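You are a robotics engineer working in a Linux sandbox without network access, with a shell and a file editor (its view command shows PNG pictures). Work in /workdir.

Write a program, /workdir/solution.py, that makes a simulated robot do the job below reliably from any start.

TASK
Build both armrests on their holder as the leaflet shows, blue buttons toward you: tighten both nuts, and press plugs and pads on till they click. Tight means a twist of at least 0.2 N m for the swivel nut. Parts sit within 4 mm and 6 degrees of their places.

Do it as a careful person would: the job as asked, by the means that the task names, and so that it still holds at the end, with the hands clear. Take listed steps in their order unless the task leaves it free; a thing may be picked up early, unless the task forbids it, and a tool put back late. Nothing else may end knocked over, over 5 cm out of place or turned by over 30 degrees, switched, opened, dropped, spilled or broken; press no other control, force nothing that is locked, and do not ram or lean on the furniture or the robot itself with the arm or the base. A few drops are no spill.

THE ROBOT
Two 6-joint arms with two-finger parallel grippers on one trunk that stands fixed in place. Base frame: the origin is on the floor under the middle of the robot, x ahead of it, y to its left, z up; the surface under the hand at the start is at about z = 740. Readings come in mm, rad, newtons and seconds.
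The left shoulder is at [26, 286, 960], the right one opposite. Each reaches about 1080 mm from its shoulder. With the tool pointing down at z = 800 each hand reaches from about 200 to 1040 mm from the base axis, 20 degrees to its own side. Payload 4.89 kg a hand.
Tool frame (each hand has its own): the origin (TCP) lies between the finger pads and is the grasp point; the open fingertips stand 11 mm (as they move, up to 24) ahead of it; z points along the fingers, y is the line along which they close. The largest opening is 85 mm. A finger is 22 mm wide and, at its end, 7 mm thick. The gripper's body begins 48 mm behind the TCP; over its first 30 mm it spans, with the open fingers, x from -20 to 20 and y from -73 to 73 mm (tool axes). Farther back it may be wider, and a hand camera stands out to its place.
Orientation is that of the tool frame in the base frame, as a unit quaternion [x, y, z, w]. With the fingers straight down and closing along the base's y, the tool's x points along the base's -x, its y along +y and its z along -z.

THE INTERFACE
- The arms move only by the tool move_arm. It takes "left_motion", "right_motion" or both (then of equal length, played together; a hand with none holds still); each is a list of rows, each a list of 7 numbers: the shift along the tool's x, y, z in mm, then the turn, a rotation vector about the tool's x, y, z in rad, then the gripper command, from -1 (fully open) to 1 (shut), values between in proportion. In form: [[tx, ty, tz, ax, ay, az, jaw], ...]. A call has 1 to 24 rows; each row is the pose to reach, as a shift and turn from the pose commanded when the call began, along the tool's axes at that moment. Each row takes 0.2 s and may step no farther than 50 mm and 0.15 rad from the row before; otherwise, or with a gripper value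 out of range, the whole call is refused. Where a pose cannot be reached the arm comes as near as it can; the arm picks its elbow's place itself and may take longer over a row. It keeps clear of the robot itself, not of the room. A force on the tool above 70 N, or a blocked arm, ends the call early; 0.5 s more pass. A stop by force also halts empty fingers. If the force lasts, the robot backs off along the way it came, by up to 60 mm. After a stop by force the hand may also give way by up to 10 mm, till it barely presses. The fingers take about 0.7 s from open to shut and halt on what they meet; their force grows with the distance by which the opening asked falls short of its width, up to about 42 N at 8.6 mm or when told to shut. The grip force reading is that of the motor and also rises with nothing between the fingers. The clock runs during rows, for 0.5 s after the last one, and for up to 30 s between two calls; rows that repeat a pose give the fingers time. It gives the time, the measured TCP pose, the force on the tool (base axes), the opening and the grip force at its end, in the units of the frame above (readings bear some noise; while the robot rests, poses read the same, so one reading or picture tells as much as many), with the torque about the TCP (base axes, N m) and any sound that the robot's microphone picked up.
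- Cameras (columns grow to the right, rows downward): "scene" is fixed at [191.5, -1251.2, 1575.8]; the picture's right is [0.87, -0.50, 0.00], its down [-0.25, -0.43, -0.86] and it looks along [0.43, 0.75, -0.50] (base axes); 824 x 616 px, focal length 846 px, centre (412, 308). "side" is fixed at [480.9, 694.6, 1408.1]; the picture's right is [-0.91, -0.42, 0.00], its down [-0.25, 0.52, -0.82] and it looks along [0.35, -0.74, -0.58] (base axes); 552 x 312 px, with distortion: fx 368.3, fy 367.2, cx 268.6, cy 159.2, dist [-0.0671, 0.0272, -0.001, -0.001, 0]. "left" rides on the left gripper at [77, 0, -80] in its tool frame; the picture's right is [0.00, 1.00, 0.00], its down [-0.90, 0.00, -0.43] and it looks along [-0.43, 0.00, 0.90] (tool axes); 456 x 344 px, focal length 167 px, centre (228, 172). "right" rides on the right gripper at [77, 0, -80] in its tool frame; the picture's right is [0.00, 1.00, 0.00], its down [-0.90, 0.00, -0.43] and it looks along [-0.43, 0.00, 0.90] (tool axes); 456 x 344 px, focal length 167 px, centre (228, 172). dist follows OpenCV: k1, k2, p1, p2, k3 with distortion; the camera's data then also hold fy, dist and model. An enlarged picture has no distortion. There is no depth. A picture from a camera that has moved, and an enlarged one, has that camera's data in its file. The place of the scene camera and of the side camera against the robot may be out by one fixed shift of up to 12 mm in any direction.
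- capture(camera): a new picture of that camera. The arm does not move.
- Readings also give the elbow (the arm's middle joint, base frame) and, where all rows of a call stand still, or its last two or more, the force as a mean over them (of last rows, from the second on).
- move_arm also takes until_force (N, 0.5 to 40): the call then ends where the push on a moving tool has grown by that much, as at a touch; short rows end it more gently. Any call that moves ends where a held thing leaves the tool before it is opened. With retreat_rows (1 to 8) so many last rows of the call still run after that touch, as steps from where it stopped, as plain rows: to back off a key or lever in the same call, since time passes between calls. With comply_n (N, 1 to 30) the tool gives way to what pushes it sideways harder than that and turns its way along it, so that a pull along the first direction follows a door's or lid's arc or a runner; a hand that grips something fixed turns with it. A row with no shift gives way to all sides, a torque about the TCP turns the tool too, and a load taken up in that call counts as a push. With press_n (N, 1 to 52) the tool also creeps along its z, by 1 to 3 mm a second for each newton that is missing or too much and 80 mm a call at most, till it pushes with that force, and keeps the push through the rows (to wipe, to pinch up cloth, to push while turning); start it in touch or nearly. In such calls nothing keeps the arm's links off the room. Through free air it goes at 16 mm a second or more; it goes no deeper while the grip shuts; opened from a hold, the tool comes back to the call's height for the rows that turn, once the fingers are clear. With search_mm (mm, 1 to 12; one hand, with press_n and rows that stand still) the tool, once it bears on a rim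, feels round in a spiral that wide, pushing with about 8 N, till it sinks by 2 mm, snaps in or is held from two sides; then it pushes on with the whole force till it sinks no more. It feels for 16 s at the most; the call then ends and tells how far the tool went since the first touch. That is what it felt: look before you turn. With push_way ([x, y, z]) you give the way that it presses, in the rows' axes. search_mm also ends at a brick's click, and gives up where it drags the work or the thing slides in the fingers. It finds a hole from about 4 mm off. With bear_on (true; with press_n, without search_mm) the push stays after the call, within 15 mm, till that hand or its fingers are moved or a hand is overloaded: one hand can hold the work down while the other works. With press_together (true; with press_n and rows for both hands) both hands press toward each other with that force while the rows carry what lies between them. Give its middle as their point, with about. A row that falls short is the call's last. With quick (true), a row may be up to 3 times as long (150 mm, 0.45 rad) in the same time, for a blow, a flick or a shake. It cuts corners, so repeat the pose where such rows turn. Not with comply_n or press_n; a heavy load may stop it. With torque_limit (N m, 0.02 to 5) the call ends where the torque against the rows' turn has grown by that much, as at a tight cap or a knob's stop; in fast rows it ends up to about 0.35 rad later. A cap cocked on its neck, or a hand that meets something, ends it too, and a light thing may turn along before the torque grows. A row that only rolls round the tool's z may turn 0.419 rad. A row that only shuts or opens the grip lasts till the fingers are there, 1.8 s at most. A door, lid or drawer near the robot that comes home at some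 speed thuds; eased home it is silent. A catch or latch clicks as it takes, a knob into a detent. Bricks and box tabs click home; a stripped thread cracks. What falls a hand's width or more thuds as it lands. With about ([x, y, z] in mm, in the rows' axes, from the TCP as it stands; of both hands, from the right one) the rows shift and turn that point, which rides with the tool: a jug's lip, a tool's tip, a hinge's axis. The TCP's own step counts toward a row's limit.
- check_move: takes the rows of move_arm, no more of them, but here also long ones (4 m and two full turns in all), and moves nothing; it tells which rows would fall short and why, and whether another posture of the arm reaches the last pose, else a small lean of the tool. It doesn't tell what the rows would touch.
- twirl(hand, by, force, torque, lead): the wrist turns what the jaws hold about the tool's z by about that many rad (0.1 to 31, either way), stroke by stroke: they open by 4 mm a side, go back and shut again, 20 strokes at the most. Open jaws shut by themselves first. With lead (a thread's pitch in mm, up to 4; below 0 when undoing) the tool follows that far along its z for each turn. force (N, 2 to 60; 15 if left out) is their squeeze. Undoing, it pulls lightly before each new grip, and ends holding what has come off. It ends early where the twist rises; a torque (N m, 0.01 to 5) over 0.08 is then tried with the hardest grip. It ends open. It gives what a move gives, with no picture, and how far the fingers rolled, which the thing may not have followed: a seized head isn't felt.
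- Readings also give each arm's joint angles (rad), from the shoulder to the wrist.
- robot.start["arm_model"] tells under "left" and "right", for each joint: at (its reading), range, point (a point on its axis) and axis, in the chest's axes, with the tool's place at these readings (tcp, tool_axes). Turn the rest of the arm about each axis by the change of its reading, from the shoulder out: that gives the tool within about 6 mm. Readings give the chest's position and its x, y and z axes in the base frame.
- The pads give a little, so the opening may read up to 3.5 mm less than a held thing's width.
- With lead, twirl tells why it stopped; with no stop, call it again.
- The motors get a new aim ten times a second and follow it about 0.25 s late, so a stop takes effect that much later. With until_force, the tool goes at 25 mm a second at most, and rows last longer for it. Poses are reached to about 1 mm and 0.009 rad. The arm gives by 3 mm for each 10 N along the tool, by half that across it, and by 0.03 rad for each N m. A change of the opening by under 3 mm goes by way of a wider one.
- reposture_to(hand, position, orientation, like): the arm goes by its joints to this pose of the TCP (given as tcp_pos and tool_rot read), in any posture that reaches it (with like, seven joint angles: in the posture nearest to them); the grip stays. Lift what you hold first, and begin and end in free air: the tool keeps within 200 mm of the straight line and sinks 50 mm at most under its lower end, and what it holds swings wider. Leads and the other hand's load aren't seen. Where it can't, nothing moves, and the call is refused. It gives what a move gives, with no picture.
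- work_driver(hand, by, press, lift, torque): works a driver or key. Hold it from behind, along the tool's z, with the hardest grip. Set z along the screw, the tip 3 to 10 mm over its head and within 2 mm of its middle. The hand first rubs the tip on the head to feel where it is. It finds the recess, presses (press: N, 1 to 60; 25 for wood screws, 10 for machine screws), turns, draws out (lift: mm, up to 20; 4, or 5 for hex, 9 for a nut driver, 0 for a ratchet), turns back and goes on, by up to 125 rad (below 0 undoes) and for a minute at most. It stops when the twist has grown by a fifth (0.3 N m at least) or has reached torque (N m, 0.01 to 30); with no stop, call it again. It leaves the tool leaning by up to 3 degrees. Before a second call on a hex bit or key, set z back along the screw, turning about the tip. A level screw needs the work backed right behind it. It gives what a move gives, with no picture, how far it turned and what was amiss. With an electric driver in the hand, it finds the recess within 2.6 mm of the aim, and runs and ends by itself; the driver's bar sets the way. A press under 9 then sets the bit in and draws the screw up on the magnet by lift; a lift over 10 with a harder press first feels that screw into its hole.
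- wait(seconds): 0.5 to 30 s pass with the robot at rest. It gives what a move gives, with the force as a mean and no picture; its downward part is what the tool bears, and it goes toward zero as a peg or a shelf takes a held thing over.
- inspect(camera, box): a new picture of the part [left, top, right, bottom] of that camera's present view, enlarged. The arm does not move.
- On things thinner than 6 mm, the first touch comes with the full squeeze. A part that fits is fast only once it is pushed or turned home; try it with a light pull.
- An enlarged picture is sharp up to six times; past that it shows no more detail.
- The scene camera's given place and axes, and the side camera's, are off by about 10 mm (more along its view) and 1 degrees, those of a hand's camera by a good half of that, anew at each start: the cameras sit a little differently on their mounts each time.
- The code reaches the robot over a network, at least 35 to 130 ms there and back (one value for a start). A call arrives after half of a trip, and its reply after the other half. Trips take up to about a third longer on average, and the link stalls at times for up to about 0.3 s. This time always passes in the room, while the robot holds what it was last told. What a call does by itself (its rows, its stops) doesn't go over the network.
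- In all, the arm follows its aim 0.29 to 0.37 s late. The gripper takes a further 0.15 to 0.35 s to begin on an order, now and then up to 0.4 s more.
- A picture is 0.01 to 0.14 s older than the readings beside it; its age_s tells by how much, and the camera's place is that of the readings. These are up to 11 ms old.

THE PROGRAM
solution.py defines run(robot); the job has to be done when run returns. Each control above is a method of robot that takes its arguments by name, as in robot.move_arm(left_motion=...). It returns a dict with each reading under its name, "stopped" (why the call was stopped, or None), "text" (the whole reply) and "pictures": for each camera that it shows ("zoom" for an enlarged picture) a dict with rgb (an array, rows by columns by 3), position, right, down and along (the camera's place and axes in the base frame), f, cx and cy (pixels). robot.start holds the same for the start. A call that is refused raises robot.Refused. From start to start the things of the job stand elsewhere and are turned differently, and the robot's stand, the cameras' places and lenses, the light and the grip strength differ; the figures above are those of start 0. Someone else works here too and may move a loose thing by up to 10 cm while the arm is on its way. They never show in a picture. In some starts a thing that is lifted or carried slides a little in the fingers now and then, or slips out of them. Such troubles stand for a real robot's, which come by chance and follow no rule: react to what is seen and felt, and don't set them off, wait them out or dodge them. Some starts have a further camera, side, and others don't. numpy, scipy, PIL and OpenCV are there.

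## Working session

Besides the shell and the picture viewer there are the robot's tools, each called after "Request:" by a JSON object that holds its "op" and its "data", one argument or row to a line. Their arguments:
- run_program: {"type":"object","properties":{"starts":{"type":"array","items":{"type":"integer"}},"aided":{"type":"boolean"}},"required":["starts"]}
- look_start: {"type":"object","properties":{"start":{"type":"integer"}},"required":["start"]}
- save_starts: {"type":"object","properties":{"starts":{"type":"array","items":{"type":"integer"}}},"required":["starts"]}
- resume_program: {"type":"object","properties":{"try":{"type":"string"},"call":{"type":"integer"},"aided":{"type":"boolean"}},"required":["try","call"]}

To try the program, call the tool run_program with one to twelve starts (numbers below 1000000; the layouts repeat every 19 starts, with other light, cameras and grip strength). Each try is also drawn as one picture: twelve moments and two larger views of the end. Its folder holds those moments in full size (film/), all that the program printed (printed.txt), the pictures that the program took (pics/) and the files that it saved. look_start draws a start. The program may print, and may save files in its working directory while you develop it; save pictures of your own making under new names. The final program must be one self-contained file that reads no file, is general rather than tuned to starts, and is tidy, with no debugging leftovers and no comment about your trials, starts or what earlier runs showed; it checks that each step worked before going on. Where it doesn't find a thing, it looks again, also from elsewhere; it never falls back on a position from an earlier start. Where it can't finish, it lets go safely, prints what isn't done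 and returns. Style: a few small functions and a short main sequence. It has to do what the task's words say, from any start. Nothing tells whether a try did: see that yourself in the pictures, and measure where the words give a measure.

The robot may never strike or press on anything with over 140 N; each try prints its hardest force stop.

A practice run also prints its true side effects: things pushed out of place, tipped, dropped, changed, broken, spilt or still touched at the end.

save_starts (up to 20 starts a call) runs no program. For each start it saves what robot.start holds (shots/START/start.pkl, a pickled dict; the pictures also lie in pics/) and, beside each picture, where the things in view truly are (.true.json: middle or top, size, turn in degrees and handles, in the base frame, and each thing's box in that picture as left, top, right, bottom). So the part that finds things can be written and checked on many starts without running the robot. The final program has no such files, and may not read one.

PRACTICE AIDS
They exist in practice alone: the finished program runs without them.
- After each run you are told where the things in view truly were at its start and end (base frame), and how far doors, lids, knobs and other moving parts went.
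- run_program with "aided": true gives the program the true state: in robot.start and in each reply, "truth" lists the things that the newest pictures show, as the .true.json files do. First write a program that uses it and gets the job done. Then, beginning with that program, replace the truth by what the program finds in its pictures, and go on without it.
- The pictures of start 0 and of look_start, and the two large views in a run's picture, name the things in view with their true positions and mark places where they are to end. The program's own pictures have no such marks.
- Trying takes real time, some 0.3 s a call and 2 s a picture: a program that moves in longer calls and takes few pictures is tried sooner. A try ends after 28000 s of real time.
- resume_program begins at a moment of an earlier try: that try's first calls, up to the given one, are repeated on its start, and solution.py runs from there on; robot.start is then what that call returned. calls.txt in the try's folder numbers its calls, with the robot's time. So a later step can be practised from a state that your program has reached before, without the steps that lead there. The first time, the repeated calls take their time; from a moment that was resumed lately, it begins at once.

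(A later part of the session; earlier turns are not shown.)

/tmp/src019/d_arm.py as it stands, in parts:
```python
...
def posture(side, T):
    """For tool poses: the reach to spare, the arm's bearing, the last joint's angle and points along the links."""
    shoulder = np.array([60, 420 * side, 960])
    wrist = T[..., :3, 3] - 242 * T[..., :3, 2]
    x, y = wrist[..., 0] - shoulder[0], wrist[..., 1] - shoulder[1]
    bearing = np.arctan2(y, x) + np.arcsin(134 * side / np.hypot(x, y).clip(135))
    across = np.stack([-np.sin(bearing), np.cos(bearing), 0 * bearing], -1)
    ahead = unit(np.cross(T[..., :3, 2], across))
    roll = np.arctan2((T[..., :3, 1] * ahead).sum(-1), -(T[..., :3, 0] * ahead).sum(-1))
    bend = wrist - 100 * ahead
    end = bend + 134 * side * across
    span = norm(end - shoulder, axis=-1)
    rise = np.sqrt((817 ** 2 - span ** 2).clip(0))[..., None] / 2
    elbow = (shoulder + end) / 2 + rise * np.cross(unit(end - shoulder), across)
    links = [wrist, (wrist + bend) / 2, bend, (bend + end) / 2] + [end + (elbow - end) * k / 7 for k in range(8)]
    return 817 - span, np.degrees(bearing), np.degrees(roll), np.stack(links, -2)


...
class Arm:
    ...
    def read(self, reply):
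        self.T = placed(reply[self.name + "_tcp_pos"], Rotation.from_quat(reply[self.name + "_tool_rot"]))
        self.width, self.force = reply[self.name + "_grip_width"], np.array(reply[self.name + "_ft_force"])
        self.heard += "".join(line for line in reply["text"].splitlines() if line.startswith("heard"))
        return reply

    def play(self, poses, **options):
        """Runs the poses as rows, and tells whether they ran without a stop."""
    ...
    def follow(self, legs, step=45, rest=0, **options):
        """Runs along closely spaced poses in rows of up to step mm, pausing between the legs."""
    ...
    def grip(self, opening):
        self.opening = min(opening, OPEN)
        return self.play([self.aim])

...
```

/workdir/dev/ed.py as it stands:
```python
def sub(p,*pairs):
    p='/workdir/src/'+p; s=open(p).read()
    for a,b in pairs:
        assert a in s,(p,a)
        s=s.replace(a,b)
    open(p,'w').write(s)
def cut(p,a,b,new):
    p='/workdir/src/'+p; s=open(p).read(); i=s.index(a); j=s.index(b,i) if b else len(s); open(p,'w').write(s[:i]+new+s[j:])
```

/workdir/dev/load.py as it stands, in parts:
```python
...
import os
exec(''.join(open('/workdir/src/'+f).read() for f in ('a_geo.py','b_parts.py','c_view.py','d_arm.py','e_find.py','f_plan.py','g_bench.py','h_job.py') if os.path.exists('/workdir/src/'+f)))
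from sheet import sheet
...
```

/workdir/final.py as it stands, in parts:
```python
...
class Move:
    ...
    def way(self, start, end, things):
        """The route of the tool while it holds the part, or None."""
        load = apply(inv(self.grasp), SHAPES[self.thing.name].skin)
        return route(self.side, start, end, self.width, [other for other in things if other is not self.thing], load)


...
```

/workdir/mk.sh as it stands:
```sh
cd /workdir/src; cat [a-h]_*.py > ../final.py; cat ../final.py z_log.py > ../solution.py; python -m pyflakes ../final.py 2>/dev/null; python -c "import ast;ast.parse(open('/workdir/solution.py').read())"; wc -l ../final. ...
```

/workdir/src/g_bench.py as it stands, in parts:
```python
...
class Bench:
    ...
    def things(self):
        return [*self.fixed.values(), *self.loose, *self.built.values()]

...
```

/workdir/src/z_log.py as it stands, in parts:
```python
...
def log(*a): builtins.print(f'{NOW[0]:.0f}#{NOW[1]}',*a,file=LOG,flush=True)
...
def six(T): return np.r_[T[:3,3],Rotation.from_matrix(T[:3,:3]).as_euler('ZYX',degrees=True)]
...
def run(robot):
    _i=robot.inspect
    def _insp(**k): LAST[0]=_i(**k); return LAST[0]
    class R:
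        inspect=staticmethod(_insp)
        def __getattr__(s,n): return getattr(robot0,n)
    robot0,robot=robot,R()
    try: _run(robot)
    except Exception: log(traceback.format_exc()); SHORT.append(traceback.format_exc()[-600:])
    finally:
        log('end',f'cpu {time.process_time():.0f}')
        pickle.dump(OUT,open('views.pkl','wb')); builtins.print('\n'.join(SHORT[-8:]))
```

```bash
cd /workdir && export OMP_NUM_THREADS=1 OPENBLAS_NUM_THREADS=1 && python - <<'E'
exec(open('dev/ed.py').read())
sub('d_arm.py',("* k / 7 for k in range(8)]","* k / 7 for k in (-0.8, *range(8))]"))
E
cat > src/z_slip.py <<'E'


RNG=[]; DROPS=[0]; _carry=carry
def carry(bench,move,goal):
    arm=bench.arms[move.side]
    if not RNG: RNG.append(np.random.default_rng(int(abs(arm.robot.start['left_tcp_pos'][1])*10+abs(arm.robot.start['right_tcp_pos'][0])*1000)+7))
    rng=RNG[0]
    if DROPS[0]<3 and not hasattr(move,'seen') and rng.random()<0.11:
        legs=move.way(arm.aim,goal@move.grasp,bench.things())
        if legs:
            DROPS[0]+=1; left=40+rng.exponential(260); cut=[]
            for leg in legs:
                s=np.r_[0,np.cumsum(norm(np.diff(leg[:,:3,3],axis=0),axis=1))]
                if left>0: cut.append(leg[s<=left])
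                left-=s[-1]
            arm.follow(cut,25,rest=1); log('==== DROP',move.thing.name,six(arm.T@inv(move.grasp)))
            arm.grip(move.width+14); arm.play([arm.aim]); arm.grip(0)
            SHORT.append(f'{NOW[0]:.0f} DROP {move.thing.name}')
    move.seen=1
    _carry(bench,move,goal)
E
sed -i 's/SHORT\[-8:\]/[s.replace("Looking again: ","") for s in SHORT[-10:]]/' src/z_log.py
cat dev/plan3.py | head -40; (N=6 S=1 timeout 500 python dev/plan3.py plate pad sleeve column > /tmp/p3a.txt 2>&1 & timeout 550 python dev/plan2.py 3 5 11 16 18 15 > /tmp/p2b.txt 2>&1; wait); cat /tmp/p3a.txt /tmp/p2b.txt | cut -c1-250
```

```text
exec(open('/workdir/dev/load.py').read())
def lean(T): return round(np.degrees(np.arccos(-T[2,2].clip(-1,1))))
def shv(th,b):
    t=time.process_time(); r=shoving(th,b.things())
    return f'shove {(r[2]-r[1])[:2,3].round()} L{lean(r[1])} {time.process_time()-t:.0f}s' if r else 'NONE'
rng=np.random.default_rng(int(os.environ.get('S',0))); order=list(KINDS)
for name in sys.argv[1:]:
  for tilt in KINDS[name].falls:
    line=''; t0=time.process_time()
    for k in range(int(os.environ.get('N',4))):
        lay=rng.integers(19); side=rng.choice([-1,1])
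        things=[Thing(n,T) for n,T in pickle.load(open(f'/workdir/dev/found{lay}.pkl','rb'))]; things[0].T[2,3]=TABLE
        b=Bench.__new__(Bench); b.fixed={t.name:t for t in things[:2]}; b.loose=[t for t in things[2:] if order.index(t.name)>=order.index(name)]; b.built={}
        for n in order[:order.index(name)]:
            for s in (1,-1): b.built[n,s]=Thing(n,b.seat(n,s))
        th=b.due(name)[side]; p0=th.middle; p1=b.seat(name,side)[:3,3]; b.loose.remove(th)
        for _ in range(200):
            p=p0+(p1-p0)*rng.random()+rng.normal(0,50,3)
            th.T=pose(p[0],p[1],0,rng.random()*360)@rests(name,[tilt],360)[0]
            if all(SHAPES[o.name].distance(apply(inv(o.T)@th.T,SHAPES[name].skin)).min()>3 for o in b.things()): break
        b.loose.append(th); m=restaging(th,b.things(),Counter(),side)
        rel=(th.middle-things[0].middle)[:2].round().astype(int)
        line+=f' | {rel[0]},{rel[1]} '+(f'c{m.cost:.0f} w{m.width:.0f} L{lean(th.T@m.pick)}/{lean(m.goal@m.grasp)} t{np.degrees(np.arccos(m.goal[2,2].clip(-1,1))):.0f} d{apply(m.goal,SHAPES[name].points)[:,2].min()-TABLE:.0f}' if m else shv(th,b))
    print(name,tilt,line,f'{time.process_time()-t0:.0f}s',flush=True)
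plate (0, 180)  | 66,320 c44 w48 L60/75 t45 d4 | 111,225 c65 w48 L33/75 t75 d0 | 25,305 c36 w48 L50/70 t60 d0 | 53,-234 c46 w48 L60/75 t45 d4 | 96,-279 c46 w48 L60/75 t45 d4 | 106,-287 c36 w48 L50/70 t60 d-0 20s
plate (0, 157)  | 202,245 c53 w48 L39/65 t75 d-0 | 18,289 c52 w48 L39/65 t75 d0 | 101,-86 NONE | 25,-357 c51 w48 L39/65 t75 d0 | -28,324 c52 w48 L39/65 t75 d0 | 80,-260 c52 w48 L39/65 t75 d0 15s
plate (0, 90)  | -24,305 c49 w10 L60/30 t0 d0 | 122,-291 c50 w10 L60/30 t0 d0 | 50,-248 c49 w10 L60/30 t0 d0 | 65,223 c57 w10 L50/40 t0 d0 | 66,-410 shove [-100.    0.] L0 2s | 132,-399 c51 w10 L50/40 t0 d0 20s
pad (0, 180)  | 100,171 c42 w58 L60/75 t45 d0 | 104,19 NONE | 130,84 c44 w58 L31/75 t75 d0 | 96,-152 c55 w58 L50/70 t60 d0 | -107,-148 c42 w58 L60/75 t45 d0 | -61,-185 c42 w58 L60/75 t45 d0 139s
pad (0, 90)  | -64,-170 shove [-100.    0.] L20 4s | 136,53 shove [  9. -49.] L20 3s | 55,212 shove [100.   0.] L0 3s | -94,-117 shove [-77.  64.] L40 4s | 87,-203 shove [-77. -64.] L20 3s | -68,147 shove [-100.    0.] L20 4s 22s
sleeve (0, 92.6)  | 332,-376 shove [ 38. -32.] L40 2s | 96,405 c29 w58 L43/50 t0 d-0 | 5,368 c34 w58 L23/70 t0 d0 | -39,379 c29 w58 L43/50 t0 d0 | 176,296 c35 w58 L33/60 t0 d-0 | -21,-354 c29 w58 L43/50 t0 d0 11s
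sleeve (0, -92.6)  | 150,-406 c29 w58 L43/50 t0 d0 | -18,361 c29 w58 L43/50 t0 d0 | -105,464 c29 w58 L43/50 t0 d0 | -129,510 c29 w58 L43/50 t0 d0 | -101,-174 c43 w8 L43/50 t0 d0 | 236,407 c35 w58 L24/70 t0 d0 11s
sleeve (101.6, 0)  | 92,274 c26 w46 L42/60 t0 d0 | 75,295 c27 w46 L42/60 t0 d0 | -218,-451 c26 w46 L42/60 t0 d0 | 103,-315 c28 w36 L32/70 t0 d0 | -7,-255 c27 w36 L32/70 t0 d-0 | 89,-322 c26 w46 L42/60 t0 d0 10s
sleeve (-101.6, 0)  | 176,354 shove [100.   0.] L0 3s | 95,367 c28 w46 L72/30 t0 d0 | -29,-361 c26 w46 L42/60 t0 d0 | 113,-303 shove [ 50. -87.] L0 4s | 118,102 c26 w36 L32/70 t0 d-0 | 25,300 c27 w46 L42/60 t0 d0 15s
column (93, 0)  | -134,-130 c25 w20 L23/70 t0 d-0 | 136,318 c26 w20 L23/70 t0 d0 | 132,-171 c31 w20 L23/70 t0 d0 | 8,-156 c27 w20 L33/60 t0 d-0 | 117,213 shove [ 47. -17.] L20 1s | -42,348 c26 w20 L23/70 t0 d-0 13s
column (-93, 0)  | -30,307 c26 w20 L33/60 t0 d0 | 160,297 c25 w20 L23/70 t0 d-0 | 408,-261 NONE | -19,317 c26 w20 L23/70 t0 d0 | 171,-361 shove [100.   0.] L0 2s | 59,557 c25 w20 L23/70 t0 d0 8s
column (0, -95)  | -155,-438 c29 w40 L25/70 t0 d-0 | 174,-186 shove [ 50. -87.] L20 1s | -97,339 c29 w40 L25/70 t0 d0 | 5,327 c30 w40 L25/70 t0 d-0 | 18,422 c30 w40 L45/50 t0 d0 | 55,444 shove [-94. -34.] L40 2s 9s
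column (0, 121)  | 296,-264 shove [ 47. -17.] L20 2s | 99,54 c47 w40 L61/60 t0 d0 | -17,-294 c42 w40 L61/60 t0 d0 | -143,184 c35 w40 L61/60 t0 d-0 | 112,79 c36 w40 L51/70 t0 d-0 | 187,-275 c29 w40 L9/70 t60 d0 15s
3  >latc11(w16 L0/0)[718. 218.] >pad28(w58 L10/10)[585. -65.] >slee15(w46 L30/30)[ 738. -537.] 66s
5  >latc14(w16 L20/20)[619. 144.] >spac7(w22 L5/5)[689. 189.] >nut15(w26 L0/0)[ 617. -159.] >pad12(w58 L0/0)[ 562. -414.] xcol latc25(w16 L10/10) xlat xlat >spac16(w22 L10/10)[ 840. -336.] xnut 143s
11  >latc14(w16 L0/0)[ 769. -332.] >spac6(w22 L0/0)[ 664. -187.] >pad27(w58 L40/40)[ 837. -565.] >pad9(w58 L5/5)[635. 310.] >slee21(w46 L30/30)[ 864. -412.] >slee37(w8 L60/60)[837. 413.] 65s
16  >colu17(w20 L30/30)[ 789. -576.] >colu13(w20 L20/20)[549. 389.] >plat21(w10 L0/0)[503. -73.] >spac7(w22 L0/0)[ 614. -112.] >pad11(w58 L0/0)[535. 160.] 51s
18  >colu29(w40 L30/30)[ 768. -601.] >spac6(w22 L0/0)[ 564. -214.] >pad11(w58 L0/0)[ 490. -592.] xcol xplu xlat xnut xpad 55s
15  >colu12(w20 L20/20)[ 843. -551.] >latc6(w16 L0/0)[ 620. -233.] >latc13(w16 L20/20)[692. 243.] >slee24(w8 L20/20)[860. 413.] disc21(w40 L20/20) xspa 49s
```

```bash
cd /workdir && bash mk.sh && cat src/z_slip.py >> solution.py && rm -rf /tmp/src021 && cp -r src /tmp/src021
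```

```text
1393 ../final.py
```

Request:
{"op": "run_program", "data": {
  "starts": [123,127,128,129,131,132,119,125,130,116,117,122],
  "aided": true
}}

```text
start 123: the program ran to its end; ended at 2531 s after 947 calls; force stops 0; side effects: none; picture: runs/021_start123/film.png
truly, at the start (base frame, mm): armrest column middle [993.0, 281.0, 796.0], turned -96.0 degrees; guide collar middle [633.0, 160.0, 748.0], turned 0.0 degrees; armrest sleeve middle [841.0, 438.0, 821.0], turned 134.0 degrees; swivel latch middle [778.0, 143.0, 753.0], turned 101.0 degrees; swivel disc middle [604.0, 275.0, 744.0], turned 44.0 degrees; swivel plate middle [911.0, 170.0, 749.0], turned -103.0 degrees; brass spacer middle [596.0, -147.0, 744.0], turned 169.0 degrees; armrest column middle [718.0, -613.0, 796.0], turned -120.0 degrees; guide collar middle [911.0, -576.0, 748.0], turned -34.0 degrees; armrest sleeve middle [1015.0, -484.0, 821.0], turned 64.0 degrees; swivel latch middle [563.0, -309.0, 753.0], turned 4.0 degrees; swivel disc middle [810.0, -633.0, 744.0], turned 66.0 degrees; swivel plate middle [859.0, -428.0, 749.0], turned 63.0 degrees; brass spacer middle [825.0, -106.0, 744.0], turned -96.0 degrees; glide plug middle [604.0, -66.0, 750.0], turned -59.0 degrees; swivel nut middle [879.0, -15.0, 747.0], turned 170.0 degrees
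truly, at the end (base frame, mm): armrest column middle [751.0, -42.0, 808.0], turned 88.0 degrees; guide collar middle [752.0, -15.0, 770.0], turned 87.0 degrees; armrest sleeve middle [752.0, -15.0, 859.0], turned -91.0 degrees; swivel latch middle [715.0, -14.0, 903.0], turned 89.0 degrees; swivel disc middle [752.0, -14.0, 906.0], turned 28.0 degrees; swivel plate middle [752.0, -15.0, 919.0], turned -91.0 degrees; brass spacer middle [749.0, -204.0, 924.0], turned 157.0 degrees; armrest column middle [749.0, -178.0, 808.0], turned -92.0 degrees; guide collar middle [748.0, -204.0, 770.0], turned -92.0 degrees; armrest sleeve middle [749.0, -204.0, 859.0], turned -90.0 degrees; swivel latch middle [712.0, -204.0, 903.0], turned 0.0 degrees; swivel disc middle [748.0, -204.0, 906.0], turned 104.0 degrees; swivel plate middle [749.0, -204.0, 919.0], turned 90.0 degrees; brass spacer middle [752.0, -14.0, 924.0], turned 45.0 degrees; glide plug middle [752.0, -15.0, 866.0], turned -93.0 degrees; swivel nut middle [752.0, -15.0, 935.0], turned -111.0 degrees
206 the pad is not in the fingers.
317 DROP column
326 the column is not in the fingers.
748 the collar is not in the fingers.
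1400 DROP plate
1406 the plate is not in the fingers.
1530 DROP spacer
1535 the spacer is not in the fingers.
2104 the nut does not go on.

start 127: the program ran to its end; ended at 1444 s after 591 calls; force stops 0; side effects: none; picture: runs/021_start127/film.png
truly, at the start (base frame, mm): armrest column middle [853.0, 316.0, 796.0], turned -42.0 degrees; guide collar middle [662.0, -15.0, 748.0], turned 135.0 degrees; armrest sleeve middle [989.0, 349.0, 821.0], turned 174.0 degrees; swivel latch middle [673.0, 361.0, 753.0], turned -143.0 degrees; swivel disc middle [889.0, 500.0, 744.0], turned -33.0 degrees; swivel plate middle [925.0, 29.0, 749.0], turned -38.0 degrees; brass spacer middle [737.0, -71.0, 744.0], turned 180.0 degrees; armrest column middle [1080.0, -350.0, 796.0], turned -123.0 degrees; guide collar middle [812.0, -444.0, 748.0], turned 67.0 degrees; armrest sleeve middle [810.0, -363.0, 821.0], turned 93.0 degrees; swivel latch middle [714.0, -180.0, 753.0], turned -99.0 degrees; swivel disc middle [540.0, -161.0, 744.0], turned -84.0 degrees; swivel plate middle [874.0, -283.0, 749.0], turned -88.0 degrees; brass spacer middle [925.0, -124.0, 744.0], turned -93.0 degrees; glide plug middle [733.0, 309.0, 750.0], turned -101.0 degrees; swivel nut middle [718.0, 115.0, 747.0], turned -7.0 degrees
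truly, at the end (base frame, mm): armrest column middle [801.0, 58.0, 808.0], turned 90.0 degrees; guide collar middle [801.0, 84.0, 770.0], turned 89.0 degrees; armrest sleeve middle [801.0, 84.0, 859.0], turned -90.0 degrees; swivel latch middle [767.0, 87.0, 911.0], turned -174.0 degrees; swivel disc middle [889.0, 500.0, 744.0], turned -33.0 degrees; swivel plate middle [626.0, 199.0, 749.0], turned -90.0 degrees; brass spacer middle [615.0, -87.0, 744.0], turned -157.0 degrees; armrest column middle [800.0, -79.0, 808.0], turned -90.0 degrees; guide collar middle [799.0, -105.0, 770.0], turned 91.0 degrees; armrest sleeve middle [800.0, -106.0, 859.0], turned -90.0 degrees; swivel latch middle [764.0, -106.0, 903.0], turned -90.0 degrees; swivel disc middle [540.0, -161.0, 744.0], turned -84.0 degrees; swivel plate middle [874.0, -283.0, 749.0], turned -88.0 degrees; brass spacer middle [666.0, -237.0, 744.0], turned -144.0 degrees; glide plug middle [801.0, 84.0, 865.0], turned -90.0 degrees; swivel nut middle [615.0, 113.0, 747.0], turned -44.0 degrees
776 the sleeve is not in the fingers.
942 DROP latch
948 the latch is not in the fingers.
1436 Stopped: a latch is not to be found. Not done: left latch, right disc, left disc, right plate, left plate, right spacer, left spacer, right nut, left

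start 128: the program ran to its end; ended at 1769 s after 628 calls; force stops 0; side effects: none; picture: runs/021_start128/film.png
truly, at the start (base frame, mm): armrest column middle [861.0, 414.0, 796.0], turned 118.0 degrees; guide collar middle [600.0, 77.0, 748.0], turned -48.0 degrees; armrest sleeve middle [999.0, 431.0, 821.0], turned -64.0 degrees; swivel latch middle [747.0, -212.0, 753.0], turned 90.0 degrees; swivel disc middle [607.0, 350.0, 744.0], turned -134.0 degrees; swivel plate middle [905.0, 311.0, 749.0], turned 85.0 degrees; brass spacer middle [861.0, -2.0, 744.0], turned 121.0 degrees; armrest column middle [582.0, -295.0, 796.0], turned -10.0 degrees; guide collar middle [803.0, -121.0, 748.0], turned 147.0 degrees; armrest sleeve middle [1105.0, -337.0, 821.0], turned 97.0 degrees; swivel latch middle [889.0, -309.0, 753.0], turned -117.0 degrees; swivel disc middle [666.0, -144.0, 744.0], turned -48.0 degrees; swivel plate middle [916.0, -221.0, 749.0], turned -95.0 degrees; brass spacer middle [539.0, -95.0, 744.0], turned 28.0 degrees; glide plug middle [875.0, 124.0, 750.0], turned 40.0 degrees; swivel nut middle [570.0, 219.0, 747.0], turned 29.0 degrees
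truly, at the end (base frame, mm): armrest column middle [801.0, 108.0, 808.0], turned 88.0 degrees; guide collar middle [802.0, 134.0, 770.0], turned -93.0 degrees; armrest sleeve middle [802.0, 135.0, 859.0], turned -91.0 degrees; swivel latch middle [765.0, 135.0, 903.0], turned 89.0 degrees; swivel disc middle [803.0, 135.0, 906.0], turned -153.0 degrees; swivel plate middle [802.0, 135.0, 919.0], turned 90.0 degrees; brass spacer middle [802.0, 135.0, 924.0], turned 171.0 degrees; armrest column middle [799.0, -29.0, 808.0], turned -92.0 degrees; guide collar middle [798.0, -55.0, 770.0], turned 87.0 degrees; armrest sleeve middle [799.0, -55.0, 859.0], turned -90.0 degrees; swivel latch middle [762.0, -55.0, 903.0], turned -91.0 degrees; swivel disc middle [799.0, -55.0, 906.0], turned -46.0 degrees; swivel plate middle [798.0, -56.0, 919.0], turned -91.0 degrees; brass spacer middle [799.0, -56.0, 924.0], turned 24.0 degrees; glide plug middle [802.0, 135.0, 866.0], turned 87.0 degrees; swivel nut middle [802.0, 135.0, 935.0], turned -6.0 degrees

start 129: the program ran to its end; ended at 2086 s after 784 calls; force stops 0; side effects: none; picture: runs/021_start129/film.png
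truly, at the start (base frame, mm): armrest column middle [781.0, 420.0, 796.0], turned 15.0 degrees; guide collar middle [759.0, 197.0, 748.0], turned 71.0 degrees; armrest sleeve middle [1025.0, 361.0, 821.0], turned 171.0 degrees; swivel latch middle [970.0, 46.0, 753.0], turned 131.0 degrees; swivel disc middle [743.0, 87.0, 744.0], turned 130.0 degrees; swivel plate middle [898.0, 231.0, 749.0], turned 66.0 degrees; brass spacer middle [651.0, -99.0, 744.0], turned 162.0 degrees; armrest column middle [1022.0, -387.0, 796.0], turned 74.0 degrees; guide collar middle [862.0, -419.0, 748.0], turned 3.0 degrees; armrest sleeve middle [598.0, -413.0, 821.0], turned 29.0 degrees; swivel latch middle [716.0, -143.0, 753.0], turned 127.0 degrees; swivel disc middle [799.0, -433.0, 744.0], turned -26.0 degrees; swivel plate middle [521.0, -146.0, 749.0], turned 48.0 degrees; brass spacer middle [919.0, -59.0, 744.0], turned 35.0 degrees; glide plug middle [936.0, 327.0, 750.0], turned 86.0 degrees; swivel nut middle [641.0, 5.0, 747.0], turned 163.0 degrees
truly, at the end (base frame, mm): armrest column middle [801.0, 8.0, 808.0], turned 88.0 degrees; guide collar middle [802.0, 34.0, 770.0], turned 87.0 degrees; armrest sleeve middle [802.0, 34.0, 859.0], turned -89.0 degrees; swivel disc middle [802.0, 33.0, 906.0], turned 169.0 degrees; swivel plate middle [801.0, 33.0, 919.0], turned 90.0 degrees; brass spacer middle [798.0, -156.0, 924.0], turned 156.0 degrees; armrest column middle [799.0, -129.0, 808.0], turned -92.0 degrees; guide collar middle [798.0, -155.0, 770.0], turned 87.0 degrees; armrest sleeve middle [798.0, -156.0, 859.0], turned -90.0 degrees; swivel latch middle [761.0, -156.0, 904.0], turned 90.0 degrees; swivel disc middle [798.0, -156.0, 906.0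], turned -18.0 degrees; swivel plate middle [798.0, -156.0, 919.0], turned 89.0 degrees; brass spacer middle [802.0, 34.0, 924.0], turned 56.0 degrees; glide plug middle [798.0, -156.0, 866.0], turned 89.0 degrees; swivel nut middle [802.0, 34.0, 935.0], turned 129.0 degrees; armrest pad middle [801.0, 33.0, 935.0], turned 90.0 degrees
242 DROP column
484 the plug is not where it was.
925 DROP latch
932 the latch is not in the fingers.
1372 DROP spacer
1377 the spacer is not in the fingers.
1689 the nut is not in the fingers.

start 131: the program ran to its end; ended at 1979 s after 737 calls; force stops 0; side effects: none; picture: runs/021_start131/film.png
truly, at the start (base frame, mm): armrest column middle [697.0, 280.0, 796.0], turned -156.0 degrees; guide collar middle [909.0, -86.0, 748.0], turned 134.0 degrees; armrest sleeve middle [1027.0, 257.0, 821.0], turned -22.0 degrees; swivel latch middle [681.0, -172.0, 753.0], turned 147.0 degrees; swivel disc middle [676.0, 406.0, 744.0], turned -37.0 degrees; swivel plate middle [868.0, 245.0, 749.0], turned -126.0 degrees; brass spacer middle [569.0, -62.0, 744.0], turned -26.0 degrees; armrest column middle [1017.0, -369.0, 796.0], turned 100.0 degrees; guide collar middle [891.0, -178.0, 748.0], turned -120.0 degrees; armrest sleeve middle [810.0, -542.0, 821.0], turned 92.0 degrees; swivel latch middle [840.0, -51.0, 753.0], turned -176.0 degrees; swivel disc middle [544.0, -157.0, 744.0], turned 129.0 degrees; swivel plate middle [897.0, -392.0, 749.0], turned 15.0 degrees; brass spacer middle [681.0, -86.0, 744.0], turned 29.0 degrees; glide plug middle [566.0, 137.0, 750.0], turned 158.0 degrees; swivel nut middle [649.0, 112.0, 747.0], turned -159.0 degrees
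truly, at the end (base frame, mm): armrest column middle [751.0, 8.0, 808.0], turned 88.0 degrees; guide collar middle [752.0, 35.0, 770.0], turned -94.0 degrees; armrest sleeve middle [752.0, 35.0, 859.0], turned -90.0 degrees; swivel latch middle [711.0, -156.0, 903.0], turned 180.0 degrees; swivel disc middle [752.0, 35.0, 906.0], turned -60.0 degrees; swivel plate middle [752.0, 35.0, 919.0], turned -90.0 degrees; brass spacer middle [747.0, -156.0, 924.0], turned -18.0 degrees; armrest column middle [749.0, -129.0, 808.0], turned -92.0 degrees; guide collar middle [748.0, -155.0, 770.0], turned 88.0 degrees; armrest sleeve middle [748.0, -156.0, 859.0], turned -90.0 degrees; swivel latch middle [715.0, 35.0, 903.0], turned 180.0 degrees; swivel disc middle [748.0, -155.0, 906.0], turned 140.0 degrees; swivel plate middle [748.0, -156.0, 919.0], turned 89.0 degrees; brass spacer middle [752.0, 35.0, 924.0], turned 1.0 degrees; glide plug middle [752.0, 35.0, 866.0], turned 88.0 degrees; swivel nut middle [752.0, 35.0, 935.0], turned 139.0 degrees
200 the spacer is not in the fingers.
360 DROP column
412 DROP collar
417 the collar is not in the fingers.
623 DROP plug
630 the plug is not in the fingers.

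start 132: the program ran to its end; ended at 415 s after 191 calls; force stops 0; side effects: none; picture: runs/021_start132/film.png
truly, at the start (base frame, mm): armrest column middle [994.0, 157.0, 796.0], turned 96.0 degrees; guide collar middle [469.0, -34.0, 748.0], turned -71.0 degrees; armrest sleeve middle [876.0, 314.0, 821.0], turned -29.0 degrees; swivel latch middle [864.0, -246.0, 753.0], turned 153.0 degrees; swivel disc middle [698.0, 234.0, 744.0], turned 120.0 degrees; swivel plate middle [794.0, 130.0, 749.0], turned -113.0 degrees; brass spacer middle [569.0, 239.0, 744.0], turned -43.0 degrees; armrest column middle [1096.0, -453.0, 796.0], turned 168.0 degrees; guide collar middle [657.0, -562.0, 748.0], turned 49.0 degrees; armrest sleeve middle [949.0, -546.0, 821.0], turned -84.0 degrees; swivel latch middle [521.0, -424.0, 753.0], turned 47.0 degrees; swivel disc middle [598.0, -306.0, 744.0], turned -152.0 degrees; swivel plate middle [839.0, -426.0, 749.0], turned -93.0 degrees; brass spacer middle [662.0, -231.0, 744.0], turned -157.0 degrees; glide plug middle [631.0, 202.0, 750.0], turned 5.0 degrees; swivel nut middle [893.0, -39.0, 747.0], turned 131.0 degrees
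truly, at the end (base frame, mm): armrest column middle [994.0, 157.0, 796.0], turned 96.0 degrees; guide collar middle [469.0, -34.0, 748.0], turned -71.0 degrees; armrest sleeve middle [876.0, 314.0, 821.0], turned -29.0 degrees; swivel latch middle [864.0, -246.0, 753.0], turned 153.0 degrees; swivel disc middle [698.0, 234.0, 744.0], turned 120.0 degrees; swivel plate middle [794.0, 130.0, 749.0], turned -113.0 degrees; brass spacer middle [569.0, 239.0, 744.0], turned -43.0 degrees; armrest column middle [1112.0, -349.0, 765.0], turned 150.0 degrees; guide collar middle [657.0, -562.0, 748.0], turned 49.0 degrees; armrest sleeve middle [949.0, -546.0, 821.0], turned -84.0 degrees; swivel latch middle [521.0, -424.0, 753.0], turned 47.0 degrees; swivel disc middle [598.0, -306.0, 744.0], turned -152.0 degrees; swivel plate middle [839.0, -426.0, 749.0], turned -93.0 degrees; brass spacer middle [662.0, -231.0, 744.0], turned -157.0 degrees; glide plug middle [631.0, 202.0, 750.0], turned 5.0 degrees; swivel nut middle [893.0, -39.0, 747.0], turned 131.0 degrees
159 the column is not in the fingers.
401 Stopped: a column is not to be found. Not done: right column, left column, right collar, left collar, right plug, left plug, right sleeve, left sleeve

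start 119: the program ran to its end; ended at 1780 s after 616 calls; force stops 0; side effects: none; picture: runs/021_start119/film.png
truly, at the start (base frame, mm): armrest column middle [901.0, 107.0, 796.0], turned -5.0 degrees; guide collar middle [601.0, 253.0, 748.0], turned 145.0 degrees; armrest sleeve middle [855.0, 371.0, 821.0], turned 28.0 degrees; swivel latch middle [949.0, 34.0, 753.0], turned -83.0 degrees; swivel disc middle [776.0, 178.0, 744.0], turned 16.0 degrees; swivel plate middle [939.0, 198.0, 749.0], turned -94.0 degrees; brass spacer middle [891.0, 10.0, 744.0], turned 6.0 degrees; armrest column middle [691.0, -592.0, 796.0], turned 73.0 degrees; guide collar middle [582.0, -241.0, 748.0], turned 149.0 degrees; armrest sleeve middle [900.0, -531.0, 821.0], turned -98.0 degrees; swivel latch middle [937.0, -7.0, 753.0], turned -152.0 degrees; swivel disc middle [688.0, -308.0, 744.0], turned -139.0 degrees; swivel plate middle [833.0, -372.0, 749.0], turned -43.0 degrees; brass spacer middle [1018.0, -308.0, 744.0], turned -171.0 degrees; glide plug middle [762.0, 311.0, 750.0], turned -117.0 degrees; swivel nut middle [718.0, -6.0, 747.0], turned -33.0 degrees
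truly, at the end (base frame, mm): armrest column middle [801.0, 9.0, 808.0], turned 88.0 degrees; guide collar middle [802.0, 35.0, 770.0], turned 86.0 degrees; armrest sleeve middle [802.0, 35.0, 859.0], turned -90.0 degrees; swivel latch middle [765.0, 35.0, 903.0], turned 90.0 degrees; swivel disc middle [802.0, 35.0, 906.0], turned -6.0 degrees; swivel plate middle [802.0, 35.0, 919.0], turned -90.0 degrees; brass spacer middle [802.0, 35.0, 924.0], turned -9.0 degrees; armrest column middle [799.0, -129.0, 808.0], turned -92.0 degrees; guide collar middle [798.0, -156.0, 770.0], turned 87.0 degrees; armrest sleeve middle [799.0, -155.0, 859.0], turned -90.0 degrees; swivel latch middle [762.0, -155.0, 903.0], turned 180.0 degrees; swivel disc middle [799.0, -155.0, 906.0], turned -131.0 degrees; swivel plate middle [799.0, -155.0, 919.0], turned -91.0 degrees; brass spacer middle [799.0, -155.0, 924.0], turned 175.0 degrees; glide plug middle [802.0, 35.0, 866.0], turned -92.0 degrees; swivel nut middle [802.0, 35.0, 935.0], turned -84.0 degrees
159 DROP latch
167 the latch is not in the fingers.
750 DROP sleeve
755 the sleeve is not in the fingers.

start 125: the program ran to its end; ended at 1760 s after 630 calls; force stops 0; side effects: none; picture: runs/021_start125/film.png
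truly, at the start (base frame, mm): armrest column middle [829.0, 323.0, 796.0], turned 21.0 degrees; guide collar middle [999.0, 361.0, 748.0], turned 172.0 degrees; armrest sleeve middle [1139.0, 291.0, 821.0], turned 2.0 degrees; swivel latch middle [922.0, -126.0, 753.0], turned -21.0 degrees; swivel disc middle [643.0, 144.0, 744.0], turned -60.0 degrees; swivel plate middle [982.0, 241.0, 749.0], turned -83.0 degrees; brass spacer middle [761.0, 156.0, 744.0], turned -168.0 degrees; armrest column middle [937.0, -368.0, 796.0], turned -112.0 degrees; guide collar middle [573.0, -279.0, 748.0], turned -78.0 degrees; armrest sleeve middle [1033.0, -438.0, 821.0], turned 20.0 degrees; swivel latch middle [662.0, -112.0, 753.0], turned 105.0 degrees; swivel disc middle [653.0, -412.0, 744.0], turned 57.0 degrees; swivel plate middle [640.0, -492.0, 749.0], turned 84.0 degrees; brass spacer middle [766.0, -129.0, 744.0], turned 89.0 degrees; glide plug middle [928.0, 440.0, 750.0], turned 73.0 degrees; swivel nut middle [712.0, -35.0, 747.0], turned -81.0 degrees
truly, at the end (base frame, mm): armrest column middle [851.0, 8.0, 808.0], turned 88.0 degrees; guide collar middle [852.0, 34.0, 770.0], turned 87.0 degrees; armrest sleeve middle [852.0, 34.0, 859.0], turned -91.0 degrees; swivel latch middle [811.0, -156.0, 903.0], turned 1.0 degrees; swivel disc middle [852.0, 34.0, 906.0], turned -82.0 degrees; swivel plate middle [852.0, 34.0, 919.0], turned -91.0 degrees; brass spacer middle [852.0, 34.0, 924.0], turned -160.0 degrees; armrest column middle [849.0, -129.0, 808.0], turned -92.0 degrees; guide collar middle [849.0, -155.0, 770.0], turned -92.0 degrees; armrest sleeve middle [849.0, -155.0, 859.0], turned -89.0 degrees; swivel latch middle [815.0, 34.0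, 903.0], turned 179.0 degrees; swivel disc middle [848.0, -156.0, 906.0], turned 111.0 degrees; swivel plate middle [848.0, -156.0, 919.0], turned 90.0 degrees; brass spacer middle [848.0, -155.0, 924.0], turned 52.0 degrees; glide plug middle [852.0, 34.0, 866.0], turned 88.0 degrees; swivel nut middle [852.0, 34.0, 935.0], turned -81.0 degrees
1056 the spacer is not in the fingers.

start 130: the program ran to its end; ended at 1793 s after 737 calls; force stops 0; side effects: none; picture: runs/021_start130/film.png
truly, at the start (base frame, mm): armrest column middle [1024.0, 216.0, 796.0], turned -98.0 degrees; guide collar middle [905.0, 476.0, 748.0], turned -90.0 degrees; armrest sleeve middle [680.0, 366.0, 821.0], turned 166.0 degrees; swivel latch middle [592.0, 31.0, 753.0], turned 64.0 degrees; swivel disc middle [780.0, 336.0, 744.0], turned 77.0 degrees; swivel plate middle [839.0, 220.0, 749.0], turned -110.0 degrees; brass spacer middle [725.0, -137.0, 744.0], turned 145.0 degrees; armrest column middle [1058.0, -504.0, 796.0], turned -132.0 degrees; guide collar middle [657.0, -61.0, 748.0], turned 35.0 degrees; armrest sleeve middle [922.0, -467.0, 821.0], turned -4.0 degrees; swivel latch middle [665.0, -329.0, 753.0], turned 134.0 degrees; swivel disc middle [656.0, -428.0, 744.0], turned 71.0 degrees; swivel plate middle [877.0, -65.0, 749.0], turned -2.0 degrees; brass spacer middle [1021.0, -360.0, 744.0], turned -79.0 degrees; glide plug middle [976.0, 310.0, 750.0], turned -134.0 degrees; swivel nut middle [612.0, 268.0, 747.0], turned 93.0 degrees
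truly, at the end (base frame, mm): armrest column middle [800.0, 8.0, 808.0], turned 89.0 degrees; guide collar middle [800.0, 34.0, 770.0], turned 89.0 degrees; armrest sleeve middle [680.0, 366.0, 821.0], turned 166.0 degrees; swivel latch middle [592.0, 31.0, 753.0], turned 64.0 degrees; swivel disc middle [780.0, 336.0, 744.0], turned 77.0 degrees; swivel plate middle [839.0, 220.0, 749.0], turned -110.0 degrees; brass spacer middle [615.0, -112.0, 744.0], turned 169.0 degrees; armrest column middle [800.0, -129.0, 808.0], turned -90.0 degrees; guide collar middle [800.0, -156.0, 770.0], turned 91.0 degrees; armrest sleeve middle [409.0, -376.0, 761.0], turned -119.0 degrees; swivel latch middle [665.0, -329.0, 753.0], turned 134.0 degrees; swivel disc middle [656.0, -428.0, 744.0], turned 71.0 degrees; swivel plate middle [505.0, -73.0, 749.0], turned 30.0 degrees; brass spacer middle [1021.0, -360.0, 744.0], turned -79.0 degrees; glide plug middle [800.0, 34.0, 865.0], turned -90.0 degrees; swivel nut middle [612.0, 268.0, 747.0], turned 93.0 degrees
453 the collar is not in the fingers.
578 the collar is not in the fingers.
688 the collar is not in the fingers.
846 the collar is not in the fingers.
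1026 DROP sleeve
1032 the sleeve is not in the fingers.
1494 DROP sleeve
1499 the sleeve is not in the fingers.
1769 Stopped: a sleeve is not to be found. Not done: right sleeve, left sleeve, right latch, left latch, right disc, left disc, right plate, left plate, ri

start 116: the program ran to its end; ended at 1795 s after 649 calls; force stops 0; side effects: none; picture: runs/021_start116/film.png
truly, at the start (base frame, mm): armrest column middle [545.0, 158.0, 796.0], turned -8.0 degrees; guide collar middle [663.0, 1.0, 748.0], turned 114.0 degrees; armrest sleeve middle [975.0, 289.0, 821.0], turned -12.0 degrees; swivel latch middle [746.0, 275.0, 753.0], turned 81.0 degrees; swivel disc middle [896.0, 188.0, 744.0], turned -142.0 degrees; swivel plate middle [1027.0, 101.0, 749.0], turned -98.0 degrees; brass spacer middle [864.0, 276.0, 744.0], turned -71.0 degrees; armrest column middle [1008.0, -479.0, 796.0], turned -104.0 degrees; guide collar middle [644.0, -231.0, 748.0], turned -96.0 degrees; armrest sleeve middle [647.0, -628.0, 821.0], turned 21.0 degrees; swivel latch middle [567.0, -402.0, 753.0], turned -27.0 degrees; swivel disc middle [604.0, -491.0, 744.0], turned -51.0 degrees; swivel plate middle [846.0, -444.0, 749.0], turned -85.0 degrees; brass spacer middle [646.0, -387.0, 744.0], turned -138.0 degrees; glide plug middle [789.0, 109.0, 750.0], turned 47.0 degrees; swivel nut middle [517.0, 247.0, 747.0], turned -133.0 degrees
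truly, at the end (base frame, mm): armrest column middle [751.0, -92.0, 808.0], turned 88.0 degrees; guide collar middle [752.0, -66.0, 770.0], turned 88.0 degrees; armrest sleeve middle [752.0, -66.0, 859.0], turned -89.0 degrees; swivel latch middle [715.0, -66.0, 903.0], turned 91.0 degrees; swivel disc middle [752.0, -66.0, 906.0], turned -162.0 degrees; swivel plate middle [752.0, -66.0, 919.0], turned -90.0 degrees; brass spacer middle [752.0, -66.0, 924.0], turned -105.0 degrees; armrest column middle [749.0, -229.0, 808.0], turned -92.0 degrees; guide collar middle [748.0, -256.0, 770.0], turned -93.0 degrees; armrest sleeve middle [747.0, -256.0, 859.0], turned -89.0 degrees; swivel latch middle [711.0, -257.0, 903.0], turned 1.0 degrees; swivel disc middle [748.0, -255.0, 906.0], turned -26.0 degrees; swivel plate middle [748.0, -256.0, 919.0], turned -90.0 degrees; brass spacer middle [748.0, -256.0, 924.0], turned 169.0 degrees; glide plug middle [752.0, -66.0, 866.0], turned 89.0 degrees; swivel nut middle [752.0, -66.0, 935.0], turned 166.0 degrees
437 DROP plug
445 the plug is not in the fingers.

start 117: the program ran to its end; ended at 1398 s after 625 calls; force stops 0; side effects: none; picture: runs/021_start117/film.png
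truly, at the start (base frame, mm): armrest column middle [1063.0, 382.0, 796.0], turned -153.0 degrees; guide collar middle [712.0, 34.0, 748.0], turned -43.0 degrees; armrest sleeve middle [901.0, 380.0, 821.0], turned 138.0 degrees; swivel latch middle [791.0, 129.0, 753.0], turned -69.0 degrees; swivel disc middle [584.0, 311.0, 744.0], turned -99.0 degrees; swivel plate middle [953.0, 259.0, 749.0], turned -90.0 degrees; brass spacer middle [576.0, 181.0, 744.0], turned 71.0 degrees; armrest column middle [777.0, -197.0, 796.0], turned -17.0 degrees; guide collar middle [608.0, -398.0, 748.0], turned -141.0 degrees; armrest sleeve middle [1069.0, -417.0, 821.0], turned 81.0 degrees; swivel latch middle [761.0, -351.0, 753.0], turned -63.0 degrees; swivel disc middle [826.0, -417.0, 744.0], turned 114.0 degrees; swivel plate middle [922.0, -289.0, 749.0], turned -93.0 degrees; brass spacer middle [576.0, -223.0, 744.0], turned -91.0 degrees; glide plug middle [805.0, 415.0, 750.0], turned -3.0 degrees; swivel nut middle [914.0, 512.0, 747.0], turned 97.0 degrees
truly, at the end (base frame, mm): armrest column middle [850.0, 59.0, 808.0], turned 91.0 degrees; guide collar middle [850.0, 85.0, 770.0], turned -89.0 degrees; armrest sleeve middle [863.0, 312.0, 761.0], turned -98.0 degrees; swivel latch middle [759.0, 182.0, 753.0], turned -99.0 degrees; swivel disc middle [584.0, 311.0, 744.0], turned -99.0 degrees; swivel plate middle [963.0, 257.0, 749.0], turned -89.0 degrees; brass spacer middle [576.0, 181.0, 744.0], turned 71.0 degrees; armrest column middle [850.0, -79.0, 808.0], turned -89.0 degrees; guide collar middle [850.0, -105.0, 770.0], turned -90.0 degrees; armrest sleeve middle [851.0, -105.0, 859.0], turned -89.0 degrees; swivel latch middle [761.0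, -351.0, 753.0], turned -63.0 degrees; swivel disc middle [826.0, -417.0, 744.0], turned 114.0 degrees; swivel plate middle [922.0, -289.0, 749.0], turned -93.0 degrees; brass spacer middle [576.0, -223.0, 744.0], turned -91.0 degrees; glide plug middle [849.0, 85.0, 865.0], turned -89.0 degrees; swivel nut middle [914.0, 512.0, 747.0], turned 97.0 degrees
983 something lies under the sleeve.
1035 something lies under the sleeve.
1086 something lies under the sleeve.
1137 something lies under the sleeve.
1188 something lies under the sleeve.
1239 something lies under the sleeve.
1290 something lies under the sleeve.
1343 something lies under the sleeve.
1394 something lies under the sleeve.
1394 Stopped: the sleeve has failed too often. Not done: left sleeve, right latch, left latch, right disc, left disc, right plate, left plate, right spacer

start 122: the program ran to its end; ended at 1770 s after 603 calls; force stops 0; side effects: none; picture: runs/021_start122/film.png
truly, at the start (base frame, mm): armrest column middle [918.0, 297.0, 796.0], turned 12.0 degrees; guide collar middle [541.0, 78.0, 748.0], turned 51.0 degrees; armrest sleeve middle [760.0, 482.0, 821.0], turned 25.0 degrees; swivel latch middle [610.0, 298.0, 753.0], turned 103.0 degrees; swivel disc middle [900.0, -74.0, 744.0], turned -44.0 degrees; swivel plate middle [753.0, 277.0, 749.0], turned -11.0 degrees; brass spacer middle [649.0, -169.0, 744.0], turned 26.0 degrees; armrest column middle [789.0, -518.0, 796.0], turned 56.0 degrees; guide collar middle [542.0, -281.0, 748.0], turned 39.0 degrees; armrest sleeve middle [1011.0, -373.0, 821.0], turned 95.0 degrees; swivel latch middle [620.0, -33.0, 753.0], turned -101.0 degrees; swivel disc middle [661.0, -504.0, 744.0],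 turned 62.0 degrees; swivel plate middle [804.0, -364.0, 749.0], turned -115.0 degrees; brass spacer middle [829.0, -48.0, 744.0], turned -156.0 degrees; glide plug middle [614.0, 55.0, 750.0], turned 143.0 degrees; swivel nut middle [587.0, 153.0, 747.0], turned 175.0 degrees
truly, at the end (base frame, mm): armrest column middle [751.0, 8.0, 808.0], turned 88.0 degrees; guide collar middle [752.0, 34.0, 770.0], turned 87.0 degrees; armrest sleeve middle [752.0, 35.0, 859.0], turned -90.0 degrees; swivel latch middle [714.0, 34.0, 903.0], turned 90.0 degrees; swivel disc middle [751.0, 35.0, 906.0], turned -30.0 degrees; swivel plate middle [751.0, 34.0, 919.0], turned -90.0 degrees; brass spacer middle [749.0, -156.0, 924.0], turned 22.0 degrees; armrest column middle [749.0, -128.0, 808.0], turned -92.0 degrees; guide collar middle [749.0, -155.0, 770.0], turned -94.0 degrees; armrest sleeve middle [749.0, -155.0, 859.0], turned -91.0 degrees; swivel latch middle [711.0, -155.0, 903.0], turned -91.0 degrees; swivel disc middle [749.0, -156.0, 906.0], turned 89.0 degrees; swivel plate middle [748.0, -156.0, 919.0], turned -90.0 degrees; brass spacer middle [751.0, 34.0, 924.0], turned 77.0 degrees; glide plug middle [752.0, 35.0, 866.0], turned 88.0 degrees; swivel nut middle [752.0, 35.0, 935.0], turned 140.0 degrees
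360 the collar is not in the fingers.
516 the collar is not in the fingers.
```

```bash
cd /workdir && for s in 130 122 123; do echo "-- $s"; grep -B7 -A2 "collar is not in" runs/021_start$s/log.txt | grep -v -E "seen|inspected|search|^--" | cut -c1-190 | head -44; done
```

```text
-- 130
419#164     lower 0.5 [-0.7  0.5] F [-0.4  0.   0.2] 
430#170 == collar -1 cpu 108
430#170 put_on collar arm-1 cost 9 w34 L0/0 from [656.5 -62.  739.7 125.8   0.    0. ] to [ 800.1 -156.6  795.7 -179.6    0.     0. ]
442#174   close 44 [ 0.8 -1.   0.  -0.1] 0.36
453#179 !! Looking again: the collar is not in the fingers.
492#196   examine 49 collar [ 658. -154.  747.] [(array([ 657.6, -153.5,  739.7,  141.9,    0. ,    0. ]), array([ 658., -153.,  747.]))] cpu 119 [([905.0, 476.0, 748.0], [34.0, 58.0, 16.0])
551#218 == collar 1 cpu 122
551#218 put_on collar arm1 cost 8 w34 L0/0 from [904.6 475.4 739.7   0.2   0.    0. ] to [799.5  34.  795.7  -0.1   0.    0. ]
560#221   close 56 [ 0.4 -0.   0.  -0. ] 0.37
569#224   took w 33.9 34.0
574#226     left [811.3  74.2 921.4] w 0.2 stopped in row 2 (left hand): the held thing left the tool; the commanded pose is now the measured one [] 
578#228 !! Looking again: the collar is not in the fingers.
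658#263   examine 69 collar [809.  89. 768.] [(array([813.2,  85.9, 739.7,  -0.5,   0. ,   0. ]), array([813.,  86., 747.]))] cpu 140 [([813.0, 87.0, 748.0], [34.0, 58.0, 16.0]), ([800.0, -1
658#263 update 65 4 () missing [] cpu 141
658#263 == collar 1 cpu 141
658#263 restage collar arm1 cost 18 w58 L20/20 from [813.2  85.9 739.7  -0.5   0.    0. ] to [707.5 182.1 739.7 120.    0.    0. ]
673#266   close 72 [-0.3 -0.3  0.  -0.3] 0.39
681#269   took w 58.1 33.7
684#270     left [798.  103.9 814.1] w 0.1 stopped in row 9 (left hand): the held thing left the tool; the commanded pose is now the measured one [] 
688#272 !! Looking again: the collar is not in the fingers.
806#319 put_on collar arm-1 cost 15 w58 L0/0 from [707.5 182.1 739.7 120.    0.    0. ] to [799.5  34.  795.7 179.9   0.    0. ]
818#324   close 90 [0.1 1.4 0.  0.3] 0.33
826#327   took w 58.1 34.0
833#330   held 91 [-0.4  0.   0.1 -0.3  0.   0. ]
838#333     lower -2.5 [0.3 0.2] F [-0.2  0.1  0. ] 
838#333   enter True [0. 0.] at [ 0.4  0.2 59.5  0.2 -0.1  0. ] F [-0.2  0.1  0. ]
842#334     lower 8.6 [0.9 1.2] F [-1.1 -0.7  0.9] stop
846#336 !! Looking again: the collar is not in the fingers.
-- 122
336#136 == collar -1 cpu 98
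336#136 put_on collar arm1 cost 8 w34 L0/0 from [ 544.2 -280.2  739.7  128.4    0.     0. ] to [ 750.5 -155.   795.7  179.8    0.     0. ]
344#139   close 40 [-0.3  1.7  0.   0.3] 0.38
352#142   took w 33.8 30.8
356#143     left [ 740.3 -150.1  965.9] w 0.0 stopped in row 17 (left hand): the held thing left the tool; the commanded pose is now the measured one ['heard: thud'] 
360#145 !! Looking again: the collar is not in the fingers.
485#198 put_on collar arm-1 cost 9 w34 L0/0 from [541.3  77.6 739.7 141.2   0.    0. ] to [ 750.3   34.5  795.7 -179.6    0.     0. ]
489#200   close 60 [ 0.5 -0.1  0.  -0.1] 0.36
498#203   took w 34.0 30.7
502#205   held 61 [0.  0.  0.1 0.2 0.1 0. ]
509#209     lower -1.6 [0.1 0. ] F [ 0.   0.6 -0.5] 
509#209   enter True [0. 0.] at [ 0.1  0.1 60.4  0.1  0.   0.1] F [ 0.   0.6 -0.5]
512#210     lower 40.8 [ 0.5 -0.1] F [ 0.1 -1.2  1. ] stop
516#212 !! Looking again: the collar is not in the fingers.
-- 123
720#271 == collar -1 cpu 213
720#271 put_on collar arm-1 cost 9 w34 L0/0 from [ 910.5 -575.2  739.7   56.     0.     0. ] to [ 749.1 -204.8  795.7   -0.1    0.     0. ]
731#274   close 93 [ 0.1 -0.4  0.  -0. ] 0.41
739#277   took w 34.2 38.9
744#278     right [ 757.7 -224.7  926.7] w 0.3  ['heard: thud'] 
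745#279     right [ 757.7 -224.8  926.6] w 0.3 stopped in row 1 (right hand): the held thing left the tool; the commanded pose is now the measured one [] 
748#281 !! Looking again: the collar is not in the fingers.
```

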